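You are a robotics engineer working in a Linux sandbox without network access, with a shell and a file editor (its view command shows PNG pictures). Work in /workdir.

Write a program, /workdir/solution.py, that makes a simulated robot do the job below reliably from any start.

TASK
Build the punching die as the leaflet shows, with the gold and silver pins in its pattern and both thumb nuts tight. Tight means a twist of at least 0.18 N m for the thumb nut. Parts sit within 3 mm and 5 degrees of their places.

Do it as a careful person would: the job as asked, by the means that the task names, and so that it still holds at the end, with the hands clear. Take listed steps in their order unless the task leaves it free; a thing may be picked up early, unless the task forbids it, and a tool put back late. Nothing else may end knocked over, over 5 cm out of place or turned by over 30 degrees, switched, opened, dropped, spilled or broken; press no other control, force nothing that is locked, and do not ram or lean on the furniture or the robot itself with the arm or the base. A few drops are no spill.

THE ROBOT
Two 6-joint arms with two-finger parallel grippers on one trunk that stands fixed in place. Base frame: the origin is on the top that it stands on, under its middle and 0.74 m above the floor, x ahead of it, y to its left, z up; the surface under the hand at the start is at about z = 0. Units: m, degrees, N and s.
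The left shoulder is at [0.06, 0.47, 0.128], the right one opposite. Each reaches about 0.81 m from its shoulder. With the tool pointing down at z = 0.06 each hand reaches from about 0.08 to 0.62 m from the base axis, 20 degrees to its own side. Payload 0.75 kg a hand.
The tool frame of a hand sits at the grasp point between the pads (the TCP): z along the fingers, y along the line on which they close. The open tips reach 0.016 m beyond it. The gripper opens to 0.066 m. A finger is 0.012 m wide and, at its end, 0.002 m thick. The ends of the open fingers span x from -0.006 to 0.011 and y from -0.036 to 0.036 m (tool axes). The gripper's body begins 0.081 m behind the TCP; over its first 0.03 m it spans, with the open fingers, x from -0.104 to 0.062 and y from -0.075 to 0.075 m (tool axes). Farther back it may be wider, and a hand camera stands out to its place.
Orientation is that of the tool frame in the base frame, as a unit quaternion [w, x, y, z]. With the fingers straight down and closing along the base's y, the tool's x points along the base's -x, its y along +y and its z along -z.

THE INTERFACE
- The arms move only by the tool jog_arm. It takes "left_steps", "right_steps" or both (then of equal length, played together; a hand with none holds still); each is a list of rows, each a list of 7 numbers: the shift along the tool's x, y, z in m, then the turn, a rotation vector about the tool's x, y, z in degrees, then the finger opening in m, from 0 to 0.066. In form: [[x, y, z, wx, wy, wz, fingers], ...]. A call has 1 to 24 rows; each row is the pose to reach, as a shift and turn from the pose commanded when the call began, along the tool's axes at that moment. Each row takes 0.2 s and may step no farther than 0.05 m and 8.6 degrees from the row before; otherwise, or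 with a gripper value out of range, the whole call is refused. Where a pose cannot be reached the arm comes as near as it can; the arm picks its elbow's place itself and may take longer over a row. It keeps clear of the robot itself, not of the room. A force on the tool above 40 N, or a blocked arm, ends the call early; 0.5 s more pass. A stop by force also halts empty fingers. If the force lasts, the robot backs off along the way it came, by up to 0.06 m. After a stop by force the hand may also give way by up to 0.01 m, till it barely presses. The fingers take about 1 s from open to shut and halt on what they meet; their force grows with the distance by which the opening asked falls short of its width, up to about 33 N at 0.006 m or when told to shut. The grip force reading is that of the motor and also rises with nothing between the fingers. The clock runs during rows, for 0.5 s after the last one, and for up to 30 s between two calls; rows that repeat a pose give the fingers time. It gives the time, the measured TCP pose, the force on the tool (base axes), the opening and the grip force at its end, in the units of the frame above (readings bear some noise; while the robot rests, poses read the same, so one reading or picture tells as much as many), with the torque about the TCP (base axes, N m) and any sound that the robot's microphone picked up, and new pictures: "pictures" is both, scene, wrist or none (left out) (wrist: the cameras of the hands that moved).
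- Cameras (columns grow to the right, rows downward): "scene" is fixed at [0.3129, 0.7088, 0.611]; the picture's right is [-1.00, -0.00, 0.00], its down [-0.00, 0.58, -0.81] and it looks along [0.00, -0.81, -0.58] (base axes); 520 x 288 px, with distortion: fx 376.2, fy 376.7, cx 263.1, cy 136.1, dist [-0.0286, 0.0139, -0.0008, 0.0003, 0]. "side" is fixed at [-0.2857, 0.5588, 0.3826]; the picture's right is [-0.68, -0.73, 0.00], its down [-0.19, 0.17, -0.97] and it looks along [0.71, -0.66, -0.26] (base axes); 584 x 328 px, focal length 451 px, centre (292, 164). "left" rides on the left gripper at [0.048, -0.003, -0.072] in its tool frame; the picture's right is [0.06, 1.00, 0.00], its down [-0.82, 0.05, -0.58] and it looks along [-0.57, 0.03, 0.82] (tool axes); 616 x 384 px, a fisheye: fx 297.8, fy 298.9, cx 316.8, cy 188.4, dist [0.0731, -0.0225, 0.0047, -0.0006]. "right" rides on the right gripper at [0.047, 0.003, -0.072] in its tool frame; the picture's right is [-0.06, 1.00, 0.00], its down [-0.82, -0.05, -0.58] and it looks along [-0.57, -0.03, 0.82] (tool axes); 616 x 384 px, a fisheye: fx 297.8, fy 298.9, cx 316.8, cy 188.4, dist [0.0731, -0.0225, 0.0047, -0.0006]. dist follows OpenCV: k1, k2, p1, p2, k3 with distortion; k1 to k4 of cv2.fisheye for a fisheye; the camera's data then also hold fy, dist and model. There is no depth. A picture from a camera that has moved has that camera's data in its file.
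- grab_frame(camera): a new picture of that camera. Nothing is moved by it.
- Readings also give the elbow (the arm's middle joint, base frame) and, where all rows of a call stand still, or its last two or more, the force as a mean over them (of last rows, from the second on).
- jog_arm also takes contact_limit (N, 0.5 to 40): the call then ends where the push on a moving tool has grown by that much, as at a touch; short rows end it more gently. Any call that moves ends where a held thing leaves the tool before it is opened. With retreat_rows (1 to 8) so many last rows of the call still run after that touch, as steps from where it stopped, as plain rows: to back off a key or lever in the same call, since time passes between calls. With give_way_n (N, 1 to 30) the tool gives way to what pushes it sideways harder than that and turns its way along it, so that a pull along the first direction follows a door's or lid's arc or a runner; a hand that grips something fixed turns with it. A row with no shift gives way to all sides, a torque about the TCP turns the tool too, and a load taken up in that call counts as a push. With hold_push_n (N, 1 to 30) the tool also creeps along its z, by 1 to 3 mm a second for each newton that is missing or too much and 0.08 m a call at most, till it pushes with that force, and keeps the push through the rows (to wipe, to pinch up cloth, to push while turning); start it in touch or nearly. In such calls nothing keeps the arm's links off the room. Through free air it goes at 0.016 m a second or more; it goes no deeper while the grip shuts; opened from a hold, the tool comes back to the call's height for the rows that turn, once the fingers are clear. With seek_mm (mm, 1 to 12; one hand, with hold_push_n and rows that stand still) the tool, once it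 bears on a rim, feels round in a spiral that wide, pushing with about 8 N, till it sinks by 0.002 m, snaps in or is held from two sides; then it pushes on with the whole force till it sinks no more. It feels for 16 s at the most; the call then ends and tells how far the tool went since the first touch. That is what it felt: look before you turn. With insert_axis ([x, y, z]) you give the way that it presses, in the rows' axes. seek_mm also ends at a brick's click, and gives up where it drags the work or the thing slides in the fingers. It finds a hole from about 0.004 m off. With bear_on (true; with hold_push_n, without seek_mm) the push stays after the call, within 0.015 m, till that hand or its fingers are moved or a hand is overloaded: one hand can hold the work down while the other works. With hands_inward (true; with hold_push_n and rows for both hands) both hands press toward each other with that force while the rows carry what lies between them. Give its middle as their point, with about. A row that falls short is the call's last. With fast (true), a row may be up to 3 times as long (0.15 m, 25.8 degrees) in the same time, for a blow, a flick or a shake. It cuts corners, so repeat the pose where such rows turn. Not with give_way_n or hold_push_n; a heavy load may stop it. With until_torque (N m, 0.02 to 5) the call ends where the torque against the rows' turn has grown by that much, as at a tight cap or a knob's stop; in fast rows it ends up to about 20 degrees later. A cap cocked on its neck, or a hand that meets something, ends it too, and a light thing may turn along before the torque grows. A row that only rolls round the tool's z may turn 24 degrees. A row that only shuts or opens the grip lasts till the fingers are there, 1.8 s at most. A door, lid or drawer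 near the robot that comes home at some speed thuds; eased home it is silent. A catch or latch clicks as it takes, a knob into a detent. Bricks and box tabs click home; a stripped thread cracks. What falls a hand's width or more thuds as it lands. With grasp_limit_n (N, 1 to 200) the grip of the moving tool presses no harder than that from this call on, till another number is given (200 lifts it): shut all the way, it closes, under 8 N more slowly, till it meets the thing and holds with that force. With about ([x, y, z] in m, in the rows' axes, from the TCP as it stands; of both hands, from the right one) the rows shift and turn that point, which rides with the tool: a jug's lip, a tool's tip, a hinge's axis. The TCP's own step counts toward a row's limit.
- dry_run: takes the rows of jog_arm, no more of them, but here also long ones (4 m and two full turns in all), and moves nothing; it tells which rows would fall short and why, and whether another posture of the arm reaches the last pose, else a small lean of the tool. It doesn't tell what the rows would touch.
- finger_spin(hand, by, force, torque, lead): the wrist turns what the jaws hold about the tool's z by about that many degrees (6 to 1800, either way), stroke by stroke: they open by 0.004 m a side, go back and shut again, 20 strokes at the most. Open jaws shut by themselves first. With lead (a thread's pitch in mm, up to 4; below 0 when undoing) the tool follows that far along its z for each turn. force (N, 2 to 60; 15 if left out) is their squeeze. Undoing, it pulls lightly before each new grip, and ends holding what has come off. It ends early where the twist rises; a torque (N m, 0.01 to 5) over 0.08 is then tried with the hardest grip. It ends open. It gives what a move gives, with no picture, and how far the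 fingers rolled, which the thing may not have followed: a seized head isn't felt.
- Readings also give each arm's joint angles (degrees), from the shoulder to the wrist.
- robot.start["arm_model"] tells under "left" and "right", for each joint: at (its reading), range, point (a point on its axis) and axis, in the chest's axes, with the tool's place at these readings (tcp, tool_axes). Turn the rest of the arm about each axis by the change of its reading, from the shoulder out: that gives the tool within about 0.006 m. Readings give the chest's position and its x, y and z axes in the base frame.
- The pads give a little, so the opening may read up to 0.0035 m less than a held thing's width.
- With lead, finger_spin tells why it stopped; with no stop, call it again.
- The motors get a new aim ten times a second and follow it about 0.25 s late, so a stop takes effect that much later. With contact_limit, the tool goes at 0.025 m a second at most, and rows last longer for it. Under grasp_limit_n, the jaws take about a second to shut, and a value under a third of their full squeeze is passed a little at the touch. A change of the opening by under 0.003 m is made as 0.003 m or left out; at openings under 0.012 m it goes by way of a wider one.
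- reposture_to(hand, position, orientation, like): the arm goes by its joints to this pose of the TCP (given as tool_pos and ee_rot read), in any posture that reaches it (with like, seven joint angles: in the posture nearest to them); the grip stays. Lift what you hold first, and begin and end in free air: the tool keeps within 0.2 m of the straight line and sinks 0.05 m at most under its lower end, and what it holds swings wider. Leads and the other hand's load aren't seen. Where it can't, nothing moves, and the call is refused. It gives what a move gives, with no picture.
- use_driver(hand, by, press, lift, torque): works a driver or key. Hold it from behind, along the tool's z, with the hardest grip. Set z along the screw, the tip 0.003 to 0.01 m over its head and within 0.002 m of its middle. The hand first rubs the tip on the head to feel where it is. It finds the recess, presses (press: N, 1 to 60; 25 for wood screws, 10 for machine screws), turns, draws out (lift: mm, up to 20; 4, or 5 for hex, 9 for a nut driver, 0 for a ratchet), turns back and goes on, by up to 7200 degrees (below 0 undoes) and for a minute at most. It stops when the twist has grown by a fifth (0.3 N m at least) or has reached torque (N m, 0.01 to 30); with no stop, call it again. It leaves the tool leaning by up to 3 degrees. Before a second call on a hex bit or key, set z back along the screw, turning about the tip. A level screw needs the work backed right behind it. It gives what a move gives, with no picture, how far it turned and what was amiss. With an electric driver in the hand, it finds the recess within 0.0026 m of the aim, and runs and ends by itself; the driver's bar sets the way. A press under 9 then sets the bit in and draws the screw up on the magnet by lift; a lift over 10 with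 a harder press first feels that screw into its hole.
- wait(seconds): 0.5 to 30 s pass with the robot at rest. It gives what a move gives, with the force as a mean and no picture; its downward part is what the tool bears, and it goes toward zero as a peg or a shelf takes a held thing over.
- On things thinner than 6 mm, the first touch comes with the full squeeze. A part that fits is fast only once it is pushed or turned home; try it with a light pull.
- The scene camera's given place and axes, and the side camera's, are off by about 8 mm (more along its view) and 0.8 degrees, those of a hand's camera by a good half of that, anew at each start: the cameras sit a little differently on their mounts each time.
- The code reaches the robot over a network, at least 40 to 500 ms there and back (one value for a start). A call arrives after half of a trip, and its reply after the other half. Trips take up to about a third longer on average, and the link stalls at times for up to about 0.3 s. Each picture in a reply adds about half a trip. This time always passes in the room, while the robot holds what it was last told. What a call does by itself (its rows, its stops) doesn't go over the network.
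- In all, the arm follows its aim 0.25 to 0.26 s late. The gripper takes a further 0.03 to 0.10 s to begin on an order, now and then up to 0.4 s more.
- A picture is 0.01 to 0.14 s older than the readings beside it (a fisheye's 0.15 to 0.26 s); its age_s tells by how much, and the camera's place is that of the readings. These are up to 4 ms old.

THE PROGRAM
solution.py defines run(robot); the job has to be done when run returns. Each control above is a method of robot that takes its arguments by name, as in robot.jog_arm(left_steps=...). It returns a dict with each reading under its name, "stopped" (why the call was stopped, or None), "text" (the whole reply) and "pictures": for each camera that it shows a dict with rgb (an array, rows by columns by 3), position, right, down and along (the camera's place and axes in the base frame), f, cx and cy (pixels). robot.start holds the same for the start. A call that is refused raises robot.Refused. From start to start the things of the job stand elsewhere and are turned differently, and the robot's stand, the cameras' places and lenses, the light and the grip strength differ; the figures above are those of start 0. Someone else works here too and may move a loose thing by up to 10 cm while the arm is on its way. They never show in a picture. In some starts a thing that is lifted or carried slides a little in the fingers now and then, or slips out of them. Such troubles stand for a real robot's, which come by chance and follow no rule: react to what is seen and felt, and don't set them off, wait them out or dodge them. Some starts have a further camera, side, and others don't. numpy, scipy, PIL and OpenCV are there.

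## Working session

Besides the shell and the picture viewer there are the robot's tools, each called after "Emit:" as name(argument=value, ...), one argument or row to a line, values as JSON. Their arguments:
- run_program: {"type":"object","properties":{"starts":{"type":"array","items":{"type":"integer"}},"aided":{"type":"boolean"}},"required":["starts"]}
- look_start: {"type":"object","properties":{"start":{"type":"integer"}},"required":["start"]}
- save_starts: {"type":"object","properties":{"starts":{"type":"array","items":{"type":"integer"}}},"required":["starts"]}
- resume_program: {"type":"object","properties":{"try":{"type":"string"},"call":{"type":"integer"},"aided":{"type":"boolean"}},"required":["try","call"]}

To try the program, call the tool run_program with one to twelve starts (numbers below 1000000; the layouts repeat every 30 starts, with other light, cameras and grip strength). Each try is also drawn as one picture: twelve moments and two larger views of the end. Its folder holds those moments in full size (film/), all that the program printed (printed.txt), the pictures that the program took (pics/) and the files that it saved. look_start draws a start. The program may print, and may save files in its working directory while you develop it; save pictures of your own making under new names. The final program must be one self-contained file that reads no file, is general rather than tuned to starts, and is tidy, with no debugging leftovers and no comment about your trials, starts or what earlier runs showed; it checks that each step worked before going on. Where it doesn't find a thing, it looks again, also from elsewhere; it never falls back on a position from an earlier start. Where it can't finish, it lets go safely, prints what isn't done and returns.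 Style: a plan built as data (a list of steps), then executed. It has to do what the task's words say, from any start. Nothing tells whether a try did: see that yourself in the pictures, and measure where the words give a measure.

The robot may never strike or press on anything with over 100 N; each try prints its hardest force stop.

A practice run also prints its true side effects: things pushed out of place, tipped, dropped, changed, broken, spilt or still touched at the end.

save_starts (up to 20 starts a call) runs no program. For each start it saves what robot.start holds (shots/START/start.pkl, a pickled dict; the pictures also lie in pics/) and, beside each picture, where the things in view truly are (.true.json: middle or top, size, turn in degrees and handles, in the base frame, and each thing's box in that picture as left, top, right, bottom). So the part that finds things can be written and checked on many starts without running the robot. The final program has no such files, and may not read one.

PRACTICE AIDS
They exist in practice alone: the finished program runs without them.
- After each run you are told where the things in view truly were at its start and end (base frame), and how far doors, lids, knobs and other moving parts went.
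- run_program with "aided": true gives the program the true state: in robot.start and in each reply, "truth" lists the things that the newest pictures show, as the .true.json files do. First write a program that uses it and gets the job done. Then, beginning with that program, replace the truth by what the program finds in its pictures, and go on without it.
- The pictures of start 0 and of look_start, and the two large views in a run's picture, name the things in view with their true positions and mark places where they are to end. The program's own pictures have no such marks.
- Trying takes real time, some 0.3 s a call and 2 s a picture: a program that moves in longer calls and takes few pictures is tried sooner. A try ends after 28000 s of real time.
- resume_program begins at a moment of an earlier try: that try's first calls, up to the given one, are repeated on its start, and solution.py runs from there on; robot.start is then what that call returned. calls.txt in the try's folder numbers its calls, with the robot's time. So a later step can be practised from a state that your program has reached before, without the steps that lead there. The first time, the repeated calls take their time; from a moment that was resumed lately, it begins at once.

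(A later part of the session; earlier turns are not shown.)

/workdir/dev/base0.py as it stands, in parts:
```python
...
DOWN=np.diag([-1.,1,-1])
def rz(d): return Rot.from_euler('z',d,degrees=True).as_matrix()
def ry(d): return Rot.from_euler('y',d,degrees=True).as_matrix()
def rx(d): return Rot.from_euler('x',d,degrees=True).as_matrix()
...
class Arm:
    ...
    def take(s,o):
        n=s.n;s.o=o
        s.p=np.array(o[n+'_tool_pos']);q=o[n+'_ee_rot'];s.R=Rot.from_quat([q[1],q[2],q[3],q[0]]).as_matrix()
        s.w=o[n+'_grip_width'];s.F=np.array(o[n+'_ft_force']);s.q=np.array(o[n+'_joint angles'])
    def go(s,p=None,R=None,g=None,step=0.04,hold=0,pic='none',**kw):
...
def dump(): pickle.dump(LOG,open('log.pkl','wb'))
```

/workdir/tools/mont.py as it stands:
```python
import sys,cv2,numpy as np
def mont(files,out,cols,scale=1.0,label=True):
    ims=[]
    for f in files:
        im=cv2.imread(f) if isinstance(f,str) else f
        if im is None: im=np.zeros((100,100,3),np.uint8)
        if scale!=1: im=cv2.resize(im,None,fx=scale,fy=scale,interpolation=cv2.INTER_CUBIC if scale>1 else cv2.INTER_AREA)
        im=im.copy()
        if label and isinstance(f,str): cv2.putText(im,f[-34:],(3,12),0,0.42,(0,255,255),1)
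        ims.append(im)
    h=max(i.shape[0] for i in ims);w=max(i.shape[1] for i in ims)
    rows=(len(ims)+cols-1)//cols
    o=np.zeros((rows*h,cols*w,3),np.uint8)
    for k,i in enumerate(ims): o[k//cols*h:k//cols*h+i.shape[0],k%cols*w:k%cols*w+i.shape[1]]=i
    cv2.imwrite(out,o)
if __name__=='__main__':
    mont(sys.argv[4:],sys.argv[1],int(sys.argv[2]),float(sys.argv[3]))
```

```bash
cd /workdir; cat $(ls -d runs/* | tail -1)/printed.txt | cut -c1-190
```

```text
arr right t 2.9 p [ 0.2999 -0.053   0.1462] err mm [-0.1 -3.   6.2] rot err [ 0.   -0.23  0.  ] F [-3.  -4.7 -1.5] w 0.066 q [60.1 25.8  0.  69.3 -0.1 85.5 60. ]
wait right t 4.2 p [ 0.3001 -0.052   0.1454] err mm [ 0.1 -2.   5.4] rot err [ 0.   -0.23  0.  ] F [-2.8 -4.3 -0.8] w 0.066 q [60.2 25.9  0.  69.2 -0.1 85.4 60. ]
wait right t 5.5 p [ 0.3002 -0.0517  0.1454] err mm [ 0.2 -1.7  5.4] rot err [ 0.11 -0.23  0.  ] F [-1.4 -4.4 -0.3] w 0.066 q [60.2 26.   0.  69.1 -0.1 85.3 60. ]
wait right t 6.8 p [ 0.3002 -0.0515  0.1454] err mm [ 0.2 -1.5  5.4] rot err [ 0.11 -0.23  0.  ] F [-2.2 -3.   0.2] w 0.066 q [60.2 26.   0.  69.1 -0.1 85.3 60. ]
wait right t 8.6 p [ 0.3003 -0.0512  0.1451] err mm [ 0.3 -1.2  5.1] rot err [ 0.11 -0.23  0.  ] F [-2.3 -3.  -0.5] w 0.066 q [60.2 26.   0.  69.  -0.1 85.3 60. ]
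wait right t 10.3 p [ 0.3004 -0.051   0.145 ] err mm [ 0.4 -1.   5. ] rot err [ 0.11 -0.34  0.  ] F [-1.1 -2.7  0.1] w 0.066 q [60.2 26.1  0.  69.  -0.1 85.3 60. ]
wait right t 13.2 p [ 0.3005 -0.0507  0.1449] err mm [ 0.5 -0.7  4.9] rot err [ 0.11 -0.34  0.  ] F [-1.1 -2.8 -0.2] w 0.066 q [60.2 26.1  0.  69.  -0.1 85.3 60. ]
wait right t 18.0 p [ 0.3008 -0.0504  0.1448] err mm [ 0.8 -0.4  4.8] rot err [ 0.11 -0.34  0.  ] F [-1.9 -1.4 -1. ] w 0.066 q [60.2 26.2  0.  68.9 -0.1 85.2 60. ]
wait right t 26.8 p [ 0.3004 -0.0504  0.1441] err mm [ 0.4 -0.4  4.1] rot err [ 0.11 -0.23  0.  ] F [-1.4 -1.5  1. ] w 0.066 q [60.2 26.3  0.  68.9 -0.1 85.2 60. ]
ax0 +1 right t 28.0 p [ 0.3005 -0.0504  0.144 ] err mm [-0.5 -0.4  4. ] rot err [ 0.11 -0.23  0.  ] F [-1.  -2.5 -0.1] w 0.066 q [60.2 26.3  0.  68.9 -0.1 85.2 60. ]
ax0 +1 right t 29.2 p [ 0.3006 -0.0503  0.144 ] err mm [-1.4 -0.3  4. ] rot err [ 0.11 -0.23  0.  ] F [-0.7 -1.6 -0.7] w 0.066 q [60.2 26.3  0.  68.8 -0.1 85.2 60. ]
ax0 +1 right t 30.4 p [ 0.3026 -0.0494  0.1453] err mm [-0.4  0.6  5.3] rot err [ 0.34 -0.46 -0.11] F [-3.1 -4.8 -1.3] w 0.066 q [60.1 26.4  0.  68.4 -0.1 85.3 60. ]
ax0 +1 right t 31.6 p [ 0.3033 -0.0495  0.1451] err mm [-0.7  0.5  5.1] rot err [ 0.23 -0.34 -0.11] F [-2.9 -4.8 -0.9] w 0.066 q [60.  26.5  0.  68.3 -0.1 85.3 59.9]
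ax0 +1 right t 33.0 p [ 0.3039 -0.0497  0.1449] err mm [-1.1  0.3  4.9] rot err [ 0.23 -0.34 -0.11] F [-3.1 -5.1 -1. ] w 0.066 q [59.9 26.6  0.  68.3 -0.1 85.3 59.8]
ax0 -1 right t 34.2 p [ 0.3041 -0.0497  0.1449] err mm [0.1 0.3 4.9] rot err [ 0.34 -0.34 -0.11] F [-2.  -3.3 -0.2] w 0.066 q [59.9 26.6  0.  68.2 -0.1 85.3 59.8]
ax0 -1 right t 35.6 p [ 0.3041 -0.0497  0.1447] err mm [1.1 0.3 4.7] rot err [ 0.23 -0.34 -0.11] F [-0.1 -1.4  1. ] w 0.066 q [59.9 26.6  0.  68.2 -0.1 85.3 59.8]
ax0 -1 right t 36.8 p [ 0.3039 -0.0498  0.1439] err mm [1.9 0.2 3.9] rot err [ 0.23 -0.34 -0.11] F [1.8 1.7 2.3] w 0.066 q [59.9 26.6  0.  68.3 -0.1 85.3 59.8]
ax0 -1 right t 38.1 p [ 0.303  -0.0502  0.1419] err mm [ 2.  -0.2  1.9] rot err [ 0.11 -0.23  0.  ] F [0.8 1.7 1.8] w 0.066 q [60.  26.6  0.  68.7 -0.1 85.1 59.9]
ax0 -1 right t 39.2 p [ 0.3018 -0.0505  0.1404] err mm [ 1.8 -0.5  0.4] rot err [-0.11 -0.11  0.  ] F [1.9 1.5 0.9] w 0.066 q [60.1 26.6  0.  69.  -0.1 84.9 60. ]
ax0 -1 right t 40.4 p [ 0.3005 -0.05    0.14  ] err mm [ 1.5 -0.   0. ] rot err [-0.11 -0.11  0.  ] F [1.  2.5 1.3] w 0.066 q [60.2 26.6  0.  69.1 -0.1 84.9 60.1]
ax0 -1 right t 41.6 p [ 0.3003 -0.05    0.1399] err mm [ 2.3 -0.  -0.1] rot err [-0.11 -0.11  0.  ] F [2.2 1.6 0.9] w 0.066 q [60.3 26.6  0.  69.1 -0.1 84.9 60.1]
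ax0 -1 right t 42.8 p [ 0.2995 -0.0503  0.1391] err mm [ 2.5 -0.3 -0.9] rot err [-0.23 -0.    0.  ] F [1.8 2.3 1.3] w 0.066 q [60.3 26.6  0.  69.3 -0.1 84.9 60.2]
ax0 +3 right t 44.0 p [ 0.2994 -0.0503  0.1389] err mm [-0.6 -0.3 -1.1] rot err [-0.23 -0.    0.  ] F [0.2 1.1 0.2] w 0.066 q [60.4 26.6  0.  69.3 -0.1 84.9 60.2]
ax0 +3 right t 45.2 p [ 0.3019 -0.051   0.1396] err mm [-1.1 -1.  -0.4] rot err [-0.11 -0.12 -0.11] F [-3.4 -3.2 -1.8] w 0.066 q [60.1 26.6  0.  69.2 -0.1 84.9 60. ]
ax0 -3 right t 46.4 p [ 0.3019 -0.0509  0.1397] err mm [ 1.9 -0.9 -0.3] rot err [-0.11 -0.12 -0.11] F [ 1.  -0.5  0.1] w 0.066 q [60.1 26.6  0.  69.2 -0.1 84.9 60. ]
ax1 +1 right t 47.6 p [ 0.3008 -0.0503  0.1396] err mm [ 0.8 -1.3 -0.4] rot err [-0.11 -0.11  0.  ] F [-1.  -2.5 -1.1] w 0.066 q [60.2 26.6  0.  69.1 -0.1 84.9 60.1]
ax1 +1 right t 48.8 p [ 0.3002 -0.0496  0.14  ] err mm [ 0.2 -1.6  0. ] rot err [-0.11 -0.11  0.  ] F [-2.6 -3.7 -1.8] w 0.066 q [60.3 26.6  0.  69.1 -0.1 84.9 60.2]
ax1 +1 right t 50.0 p [ 0.3003 -0.0494  0.1402] err mm [ 0.3 -2.4  0.2] rot err [ 0.   -0.11  0.  ] F [-2.4 -4.2 -1.5] w 0.066 q [60.3 26.7  0.  69.  -0.1 84.9 60.2]
ax1 +1 right t 51.2 p [ 0.3009 -0.0479  0.1432] err mm [ 0.9 -1.9  3.2] rot err [ 0.23 -0.34  0.  ] F [-3.1 -5.  -1.2] w 0.066 q [60.3 26.7  0.  68.4 -0.1 85.1 60.2]
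ax1 +1 right t 52.5 p [ 0.3011 -0.0474  0.1436] err mm [ 1.1 -2.4  3.6] rot err [ 0.34 -0.34  0.  ] F [-2.1 -5.6 -1.9] w 0.066 q [60.3 26.7  0.  68.2 -0.1 85.2 60.2]
ax1 -1 right t 53.6 p [ 0.3011 -0.0471  0.1435] err mm [ 1.1 -1.1  3.5] rot err [ 0.34 -0.34  0.  ] F [-0.4 -1.8 -0.9] w 0.066 q [60.3 26.7  0.  68.2 -0.1 85.2 60.2]
ax1 -1 right t 54.9 p [ 0.3011 -0.0471  0.1434] err mm [ 1.1 -0.1  3.4] rot err [ 0.34 -0.34  0.  ] F [-1.6 -1.7  0.1] w 0.066 q [60.3 26.8  0.  68.2 -0.1 85.2 60.2]
ax1 -1 right t 56.1 p [ 0.3006 -0.0483  0.1417] err mm [ 0.6 -0.3  1.7] rot err [ 0.11 -0.23  0.  ] F [0.6 2.1 0.9] w 0.066 q [60.3 26.8  0.  68.5 -0.1 85.2 60.2]
ax1 -1 right t 57.3 p [ 0.3    -0.0492  0.14  ] err mm [ 0.  -0.2  0. ] rot err [-0.11 -0.11  0.  ] F [1.8 2.3 1.6] w 0.066 q [60.3 26.8  0.  68.8 -0.1 85.1 60.2]
ax1 -1 right t 58.6 p [ 0.2998 -0.05    0.1386] err mm [-0.2 -0.  -1.4] rot err [-0.34 -0.    0.  ] F [2.4 3.3 0.5] w 0.066 q [60.3 26.8  0.  69.1 -0.1 85.  60.2]
ax1 -1 right t 59.8 p [ 0.2996 -0.0502  0.1376] err mm [-0.4  0.8 -2.4] rot err [-0.46  0.11  0.  ] F [1.2 3.6 2.1] w 0.066 q [60.3 26.8  0.  69.4 -0.1 84.9 60.2]
ax1 -1 right t 61.0 p [ 0.2998 -0.0513  0.1367] err mm [-0.2  0.7 -3.3] rot err [-0.57  0.11 -0.11] F [1.3 3.9 0.8] w 0.066 q [60.2 26.7  0.  69.5 -0.1 84.8 60.2]
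ax1 -1 right t 62.2 p [ 0.2999 -0.0515  0.1366] err mm [-0.1  1.5 -3.4] rot err [-0.57  0.11 -0.11] F [1.5 3.7 1.3] w 0.066 q [60.2 26.7  0.  69.6 -0.1 84.8 60.2]
ax1 +3 right t 63.4 p [ 0.2999 -0.0515  0.1367] err mm [-0.1 -1.5 -3.3] rot err [-0.57  0.11 -0.11] F [-1.1 -2.1 -1.4] w 0.066 q [60.2 26.7  0.  69.6 -0.1 84.8 60.2]
ax1 +3 right t 64.6 p [ 0.3014 -0.049   0.1414] err mm [ 1.4 -2.   1.4] rot err [-0.   -0.23 -0.11] F [-2.4 -4.2 -0.7] w 0.066 q [60.2 26.7  0.  68.6 -0.1 85.1 60.2]
ax1 -3 right t 65.8 p [ 0.3012 -0.0496  0.1404] err mm [1.2 0.4 0.4] rot err [-0.11 -0.12 -0.11] F [0.8 3.5 1.5] w 0.066 q [60.2 26.7  0.  68.8 -0.1 85.1 60.2]
ax2 +1 right t 67.0 p [ 0.3011 -0.0497  0.1402] err mm [ 1.1  0.3 -0.8] rot err [-0.11 -0.12 -0.11] F [1.2 2.7 1. ] w 0.066 q [60.2 26.7  0.  68.9 -0.1 85.1 60.2]
ax2 +1 right t 68.3 p [ 0.301  -0.05    0.1402] err mm [ 1.  -0.  -1.8] rot err [-0.23 -0.   -0.11] F [-0.6 -1.7 -0.8] w 0.066 q [60.2 26.7  0.  68.9 -0.1 85.2 60.2]
ax2 +1 right t 69.5 p [ 0.3003 -0.0505  0.1404] err mm [ 0.3 -0.5 -2.6] rot err [-0.34 -0.   -0.11] F [-0.1 -1.3 -1.8] w 0.066 q [60.2 26.7  0.  68.8 -0.1 85.3 60.2]
ax2 +1 right t 70.7 p [ 0.3006 -0.0502  0.1411] err mm [ 0.6 -0.2 -2.9] rot err [-0.34 -0.   -0.11] F [-2.5 -2.8 -2.1] w 0.066 q [60.2 26.7  0.  68.7 -0.1 85.5 60.2]
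ax2 +1 right t 72.0 p [ 0.3007 -0.0504  0.1419] err mm [ 0.7 -0.4 -3.1] rot err [-0.34 -0.   -0.11] F [-1.7 -3.8 -2.1] w 0.066 q [60.2 26.7  0.  68.5 -0.1 85.7 60.2]
ax2 -1 right t 73.2 p [ 0.3008 -0.0503  0.1421] err mm [ 0.8 -0.3 -1.9] rot err [-0.34 -0.   -0.11] F [ 0.  -0.4 -0.4] w 0.066 q [60.2 26.7  0.  68.5 -0.1 85.7 60.2]
ax2 -1 right t 74.4 p [ 0.3008 -0.0503  0.1422] err mm [ 0.8 -0.3 -0.8] rot err [-0.34 -0.   -0.11] F [-0.3 -0.4 -0.2] w 0.066 q [60.2 26.7  0.  68.5 -0.1 85.7 60.2]
ax2 -1 right t 75.6 p [ 0.3008 -0.0501  0.1421] err mm [ 0.8 -0.1  0.1] rot err [-0.23 -0.   -0.11] F [0.9 1.4 1.5] w 0.066 q [60.2 26.7  0.  68.5 -0.1 85.6 60.2]
ax2 -1 right t 76.8 p [ 0.3012 -0.0494  0.1421] err mm [1.2 0.6 1.1] rot err [-0.   -0.12 -0.11] F [2.1 0.1 0.5] w 0.066 q [60.2 26.7  0.  68.5 -0.1 85.4 60.2]
ax2 -1 right t 78.0 p [ 0.3011 -0.0491  0.1411] err mm [1.1 0.9 1.1] rot err [-0.   -0.12 -0.11] F [1.9 1.5 0.9] w 0.066 q [60.2 26.7  0.  68.7 -0.1 85.1 60.2]
ax2 -1 right t 79.2 p [ 0.301  -0.0491  0.1409] err mm [1.  0.9 1.9] rot err [-0.   -0.12 -0.11] F [1.4 2.5 1.4] w 0.066 q [60.2 26.7  0.  68.7 -0.1 85.1 60.2]
ax2 -1 right t 80.5 p [ 0.3008 -0.0499  0.1383] err mm [0.8 0.1 0.3] rot err [-0.11 -0.   -0.11] F [0.6 2.2 1.9] w 0.066 q [60.2 26.7  0.  69.2 -0.1 84.8 60.2]
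ax2 -1 right t 81.7 p [ 0.3007 -0.0499  0.1374] err mm [0.7 0.1 0.4] rot err [-0.11 -0.12 -0.11] F [0.9 2.9 1.5] w 0.066 q [60.2 26.7  0.  69.4 -0.1 84.5 60.2]
ax2 +3 right t 82.9 p [ 0.3005 -0.0502  0.1373] err mm [ 0.5 -0.2 -2.7] rot err [-0.23 -0.   -0.11] F [-0.8 -0.8 -0.2] w 0.066 q [60.2 26.7  0.  69.4 -0.1 84.6 60.2]
ax2 +3 right t 84.1 p [ 0.2996 -0.0513  0.1375] err mm [-0.4 -1.3 -5.5] rot err [-0.57  0.11 -0.11] F [-1.7 -2.9 -1.8] w 0.066 q [60.2 26.7  0.  69.4 -0.1 85.1 60.2]
ax2 -3 right t 85.4 p [ 0.2999 -0.0506  0.1377] err mm [-0.1 -0.6 -2.3] rot err [-0.46  0.11 -0.11] F [1.4 1.9 0.4] w 0.066 q [60.2 26.7  0.  69.3 -0.1 84.9 60.2]
up right t 86.7 p [ 0.3    -0.0504  0.1956] err mm [ 0.  -0.4 -4.4] rot err [-0.57  0.11 -0.11] F [-2.6 -2.9 -2.7] w 0.066 q [60.2 26.8  0.  58.1 -0.1 96.2 60.2]
down right t 87.9 p [ 0.3003 -0.0511  0.1399] err mm [ 0.3 -1.1 -0.1] rot err [-0.46  0.11 -0.11] F [2.3 3.1 1.4] w 0.066 q [60.2 26.7  0.  69.  -0.1 85.3 60.2]
still right t 89.3 p [ 0.3001 -0.0514  0.1378] err mm [ 0.1 -1.4 -2.2] rot err [-0.57  0.11 -0.11] F [0.6 3.7 1.8] w 0.066 q [60.2 26.7  0.  69.4 -0.1 85.  60.2]
still right t 90.8 p [ 0.3002 -0.0516  0.1377] err mm [ 0.2 -1.6 -2.3] rot err [-0.57  0.11 -0.11] F [1.6 2.6 1.2] w 0.066 q [60.2 26.7  0.  69.4 -0.1 85.  60.2]
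still right t 92.2 p [ 0.3002 -0.0517  0.1376] err mm [ 0.2 -1.7 -2.4] rot err [-0.57  0.11 -0.11] F [1.3 2.9 0.6] w 0.066 q [60.2 26.7  0.  69.4 -0.1 85.  60.2]
still right t 93.6 p [ 0.3002 -0.0518  0.1376] err mm [ 0.2 -1.8 -2.4] rot err [-0.57  0.11 -0.11] F [0.7 1.3 1.3] w 0.066 q [60.2 26.7  0.  69.5 -0.1 85.  60.2]
still right t 95.0 p [ 0.3002 -0.0519  0.1376] err mm [ 0.2 -1.9 -2.4] rot err [-0.57  0.11 -0.11] F [1.2 2.6 0.5] w 0.066 q [60.2 26.6  0.  69.5 -0.1 84.9 60.2]
still right t 96.4 p [ 0.3003 -0.0519  0.1376] err mm [ 0.3 -1.9 -2.4] rot err [-0.57  0.11 -0.11] F [0.7 2.  0.9] w 0.066 q [60.2 26.6  0.  69.5 -0.1 84.9 60.2]
up right t 97.6 p [ 0.3006 -0.0511  0.1956] err mm [ 0.6 -1.1 -4.4] rot err [-0.57  0.11 -0.23] F [-1.1 -1.9 -1.7] w 0.066 q [60.2 26.7  0.  58.3 -0.1 96.1 60.2]
down slow right t 101.0 p [ 0.3009 -0.0495  0.1421] err mm [0.9 0.5 2.1] rot err [ 0.11 -0.23 -0.11] F [2.3 1.6 1.3] w 0.066 q [60.2 26.6  0.  68.7 -0.1 85.2 60.2]
still right t 102.4 p [ 0.3008 -0.0496  0.1417] err mm [0.8 0.4 1.7] rot err [-0.   -0.12 -0.11] F [0.9 1.9 0.7] w 0.066 q [60.2 26.6  0.  68.8 -0.1 85.1 60.2]
still right t 103.8 p [ 0.3008 -0.0496  0.1416] err mm [0.8 0.4 1.6] rot err [-0.   -0.12 -0.11] F [0.3 1.8 0.4] w 0.066 q [60.2 26.6  0.  68.8 -0.1 85.1 60.2]
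still right t 105.3 p [ 0.3008 -0.0497  0.1413] err mm [0.8 0.3 1.3] rot err [-0.   -0.12 -0.11] F [0.1 2.4 0.5] w 0.066 q [60.2 26.6  0.  68.8 -0.1 85.1 60.2]
```

```bash
cd /workdir; cat > dev/kin.py <<'E'
UP,UPOFF,FORE,HAND=np.hypot(0.3,0.06),np.degrees(np.arctan2(0.06,0.3)),0.3,0.2
def fk(side,q):
    """q: 6 angles in own convention (yaw, shoulder, elbow, roll, pitch, roll)"""
    S=np.array([0.06,0.47*side,0.128])
    A=rz(q[0]);el=S+A@ry(q[1]+UPOFF)@[0,0,UP]
    B=A@ry(q[1]+q[2]-90);w=el+B@[FORE,0,0]
    C=B@rx(q[3])@ry(q[4])@rx(q[5])
    R=C@np.array([[0,0,1],[0,1,0],[-1,0,0.]])
    return w+R[:,2]*HAND,R
def ik(side,p,R):
    S=np.array([0.06,0.47*side,0.128])
    w=p-R[:,2]*HAND-S
    q0=np.degrees(np.arctan2(w[1],w[0]));r=np.hypot(w[0],w[1]);D=np.hypot(r,w[2])
    if D>=UP+FORE: return None
    bend=np.degrees(np.arccos((D*D-UP*UP-FORE*FORE)/(2*UP*FORE)))
    up=np.degrees(np.arctan2(r,w[2])-np.arccos((D*D+UP*UP-FORE*FORE)/(2*UP*D)))
    q1=up-UPOFF;q2=up+bend-q1
    B=rz(q0)@ry(q1+q2-90)
    M=B.T@R@np.array([[0,0,1],[0,1,0],[-1,0,0.]]).T
    a,b,c=Rot.from_matrix(M).as_euler('XYX',degrees=True)
    return np.array([q0,q1,q2,a,b,c])
E
cat > /tmp/t.py <<'E'
exec(open('dev/base0.py').read());exec(open('dev/kin.py').read())
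for run in ('004_start0','005_start0'):
  L=pickle.load(open(f'runs/{run}/log.pkl','rb'))
  for e in L[:6]:
    h=e['hand'];o=e['o'];q=o[h+'_ee_rot'];R=Rot.from_quat([*q[1:],q[0]]).as_matrix()
    print(h,ik(1 if h=='left' else -1,np.array(o[h+'_tool_pos']),R).round(2),o[h+'_joint angles'])
print(L[0]['o'].keys())
E
python3 /tmp/t.py
cat > dev/e3.py <<'E'
def quat(R):
    q=Rot.from_matrix(R).as_quat();return [float(q[3]),*map(float,q[:3])]
def run(robot):
    L=Arm(robot,'left');R=Arm(robot,'right')
    f=open('out.txt','w')
    print(robot.dry_run(left_steps=[[0.0,0,0.1,0,0,0,0.066]]),file=f)
    print(robot.dry_run(left_steps=[[-0.5,0,0.1,0,0,0,0.066]]),file=f)
    for A,p in((L,[0.25,0.25,0.2]),(R,[0.25,-0.15,0.2])):
        o=robot.reposture_to(hand=A.n,position=p,orientation=quat(DOWN));print(o['text'],file=f)
        A.cp=np.array(p);A.cR=DOWN.copy();A.take(o)
    # tray
    for p,a in (([0.30,0.21,0.12],0),([0.27,0.2,0.06],0),([0.33,0.2,0.06],0),([0.39,0.2,0.06],0),([0.33,0.2,0.07],-90),([0.33,0.24,0.07],-45)):
        L.go(p,rz(a)@DOWN,pic='wrist',hold=1)
    L.go([0.33,0.2,0.06],ry(-25)@DOWN,pic='wrist',hold=1)
    L.go([0.3,0.25,0.2],DOWN)
    L.go([0.42,0.1,0.09],DOWN,pic='wrist',hold=1)
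    L.go([0.3,0.1,0.12],DOWN,pic='wrist',hold=1)
    L.go([0.3,0.3,0.2],DOWN)
    for p,a in (([0.3,-0.03,0.2],0),([0.3,-0.03,0.13],0),([0.3,-0.13,0.12],0),([0.33,-0.13,0.12],0),([0.3,-0.13,0.12],90),([0.3,-0.08,0.12],60),([0.26,-0.3,0.2],0),([0.26,-0.3,0.2],90),([0.27,-0.28,0.08],90),([0.2,-0.28,0.06],0),([0.37,-0.28,0.06],0),([0.41,-0.13,0.09],0)):
        R.go([p[0],p[1],max(p[2],R.cp[2])],rz(a)@DOWN) if p[2]<R.cp[2] else R.go([*R.cp[:2],p[2]+0.02])
        R.go(p,rz(a)@DOWN,pic='wrist',hold=1)
    R.go([0.3,-0.2,0.2],DOWN)
    for g in (0.066,0.045,0.03,0.02,0.012,0.0):
        R.go(g=g,hold=6,pic='wrist')
    dump()
E
cat dev/base0.py dev/kin.py dev/e3.py > solution.py
```

```text
left [-42.4  -17.76  98.36  -0.21 100.14 -42.55] [42.5, -17.7, 0.0, 98.3, 0.2, 100.1, 42.5]
right [ 54.46  37.95  39.73 -17.27  89.24  52.7 ] [54.5, 38.0, 0.0, 39.7, -17.2, 89.2, 52.7]
right [ 42.88  28.01  67.64 -15.54  70.45  46.2 ] [42.9, 28.2, 0.0, 67.4, -15.5, 70.6, 46.1]
right [ 50.2   50.44  24.65 -16.51  90.47  48.08] [50.2, 50.4, 0.0, 25.0, -16.4, 90.2, 48.1]
right [ 50.68  55.36  15.45 -16.68  94.7   47.29] [50.7, 56.6, 0.0, 13.2, -16.7, 95.8, 47.0]Traceback (most recent call last):
  File "/tmp/t.py", line 6, in <module>
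    print(h,ik(1 if h=='left' else -1,np.array(o[h+'_tool_pos']),R).round(2),o[h+'_joint angles'])
            ^^^^^^^^^^^^^^^^^^^^^^^^^^^^^^^^^^^^^^^^^^^^^^^^^^^^^^^^^^^^^
AttributeError: 'NoneType' object has no attribute 'round'
```

Emit:
run_program(
  starts=[10],
  aided=true,
)

```text
start 10: the program ran to its end; ended at 84 s after 46 calls; force stops 0; side effects: none; picture: runs/006_start10/film.png
truly, at the start (base frame, m): guide bar middle [0.268, -0.259, 0.019], turned -6.0 degrees; pin carrier middle [0.257, -0.366, 0.016], turned -6.0 degrees; pressure bar middle [0.263, -0.314, 0.016], turned -6.0 degrees; long punch pin middle [0.453, 0.07, 0.032], turned -105.0 degrees; short punch pin middle [0.462, 0.105, 0.03], turned -105.0 degrees; long punch pin middle [0.444, 0.035, 0.032], turned -105.0 degrees; short punch pin middle [0.435, 0.0, 0.03], turned -105.0 degrees; short punch pin middle [0.407, -0.104, 0.03], turned -105.0 degrees; long punch pin middle [0.425, -0.035, 0.032], turned -105.0 degrees; short punch pin middle [0.398, -0.139, 0.03], turned -105.0 degrees; long punch pin middle [0.416, -0.069, 0.032], turned -105.0 degrees; brass spacer middle [0.281, 0.241, 0.021], turned -90.0 degrees; urethane buffer middle [0.341, 0.241, 0.02], turned -90.0 degrees; brass spacer middle [0.281, 0.181, 0.021], turned -90.0 degrees; urethane buffer middle [0.341, 0.181, 0.02], turned -90.0 degrees; thumb nut middle [0.401, 0.241, 0.017], turned 90.0 degrees
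truly, at the end (base frame, m): guide bar middle [0.268, -0.259, 0.019], turned -6.0 degrees; pin carrier middle [0.257, -0.366, 0.016], turned -6.0 degrees; pressure bar middle [0.263, -0.314, 0.016], turned -6.0 degrees; long punch pin middle [0.453, 0.07, 0.032], turned -105.0 degrees; short punch pin middle [0.462, 0.105, 0.03], turned -105.0 degrees; long punch pin middle [0.444, 0.035, 0.032], turned -105.0 degrees; short punch pin middle [0.435, 0.0, 0.03], turned -105.0 degrees; short punch pin middle [0.407, -0.104, 0.03], turned -105.0 degrees; long punch pin middle [0.425, -0.035, 0.032], turned -105.0 degrees; short punch pin middle [0.398, -0.139, 0.03], turned -105.0 degrees; long punch pin middle [0.416, -0.069, 0.032], turned -105.0 degrees; brass spacer middle [0.279, 0.242, 0.021], turned -90.0 degrees; urethane buffer middle [0.339, 0.242, 0.02], turned -90.0 degrees; brass spacer middle [0.279, 0.182, 0.021], turned -90.0 degrees; urethane buffer middle [0.324, 0.174, 0.02], turned -81.0 degrees; thumb nut middle [0.399, 0.241, 0.017], turned 90.0 degrees
```

```bash
cd /workdir; d=$(ls -d runs/* | tail -1); head -c 2500 $d/out.txt | grep -v '^right_\|^chest'; ls $d/pics/*.png | xargs -n1 basename | tr '\n' ' '; python3 tools/mont.py v/a.png 3 1.1 $(ls $d/pics/*_left.png | tail -n +2);  python3 tools/mont.py v/b.png 3 1.1 $(ls $d/pics/*_right.png | tail -n +2 | head -12)
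```

```text
{'stopped': None, 'text': 'every row is in reach', 'every row is in reach': '', 'truth': [{'name': 'guide bar', 'centre': [0.268, -0.259, 0.019], 'size': [0.274, 0.03, 0.014], 'yaw': -6.0, 'tilt': 0, 'foot_top_z': [0.012, 0.026]}, {'name': 'pin carrier', 'centre': [0.257, -0.366, 0.016], 'size': [0.274, 0.026, 0.008], 'yaw': -6.0, 'tilt': 0, 'foot_top_z': [0.012, 0.02]}, {'name': 'pressure bar', 'centre': [0.263, -0.314, 0.016], 'size': [0.274, 0.024, 0.008], 'yaw': -6.0, 'tilt': 0, 'foot_top_z': [0.012, 0.02]}, {'name': 'long punch pin', 'centre': [0.453, 0.07, 0.032], 'size': [0.013, 0.013, 0.051], 'yaw': -105.0, 'tilt': 0, 'foot_top_z': [0.006, 0.057]}, {'name': 'short punch pin', 'centre': [0.462, 0.105, 0.03], 'size': [0.013, 0.013, 0.047], 'yaw': -105.0, 'tilt': 0, 'foot_top_z': [0.006, 0.053]}, {'name': 'long punch pin', 'centre': [0.444, 0.035, 0.032], 'size': [0.013, 0.013, 0.051], 'yaw': -105.0, 'tilt': 0, 'foot_top_z': [0.006, 0.057]}, {'name': 'short punch pin', 'centre': [0.435, 0.0, 0.03], 'size': [0.013, 0.013, 0.047], 'yaw': -105.0, 'tilt': 0, 'foot_top_z': [0.006, 0.053]}, {'name': 'short punch pin', 'centre': [0.407, -0.104, 0.03], 'size': [0.013, 0.013, 0.047], 'yaw': -105.0, 'tilt': 0, 'foot_top_z': [0.006, 0.053]}, {'name': 'long punch pin', 'centre': [0.425, -0.035, 0.032], 'size': [0.013, 0.013, 0.051], 'yaw': -105.0, 'tilt': 0, 'foot_top_z': [0.006, 0.057]}, {'name': 'short punch pin', 'centre': [0.398, -0.139, 0.03], 'size': [0.013, 0.013, 0.047], 'yaw': -105.0, 'tilt': 0, 'foot_top_z': [0.006, 0.053]}, {'name': 'long punch pin', 'centre': [0.416, -0.069, 0.032], 'size': [0.013, 0.013, 0.051], 'yaw': -105.0, 'tilt': 0, 'foot_top_z': [0.006, 0.057]}, {'name': 'brass spacer', 'centre': [0.281, 0.241, 0.021], 'size': [0.025, 0.024, 0.005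], 'yaw': -90.0, 'tilt': 0, 'foot_top_z': [0.018, 0.023]}, {'name': 'urethane buffer', 'centre': [0.341, 0.241, 0.02], 'size': [0.021, 0.02, 0.02], 'yaw': -90.0, 'tilt': 0, 'foot_top_z': [0.01, 0.03]}, {'name': 'brass spacer', 'centre': [0.281, 0.181, 0.021], 'size': [0.025, 0.024, 0.005], 'yaw': -90.0, 'tilt': 0, 'foot_top_z': [0.018, 0.023]}, {'name': 'urethane buffer', 'centre': [0.341, 0.181, 0.02], 'size': [0.021, 0.02, 0.02], 'yaw': -90.0, 'tilt': 0, 'foot_top_z': [0.01, 0.03]}, {'name': 'thumb nut', 'centre': [0.401, 0.241, 0.017], 'size': [0.028, 0.028, 0.014], 'yaw': 90.0, 'tilt': 0, 'foot_top_z': [0.01, 0.024]}], 'pictures': {}}
{'stopped': None, 'text': 'left hand would fall short: row 1 (ro
000_left.png 000_right.png 000_scene.png 000_side.png 005_left.png 007_left.png 008_left.png 009_left.png 010_left.png 012_left.png 013_left.png 016_left.png 017_left.png 021_right.png 023_right.png 026_right.png 028_right.png 031_right.png 034_right.png 036_right.png 039_right.png 042_right.png 044_right.png 047_right.png 049_right.png 052_right.png 053_right.png 055_right.png 056_right.png 058_right.png 059_right.png 
```

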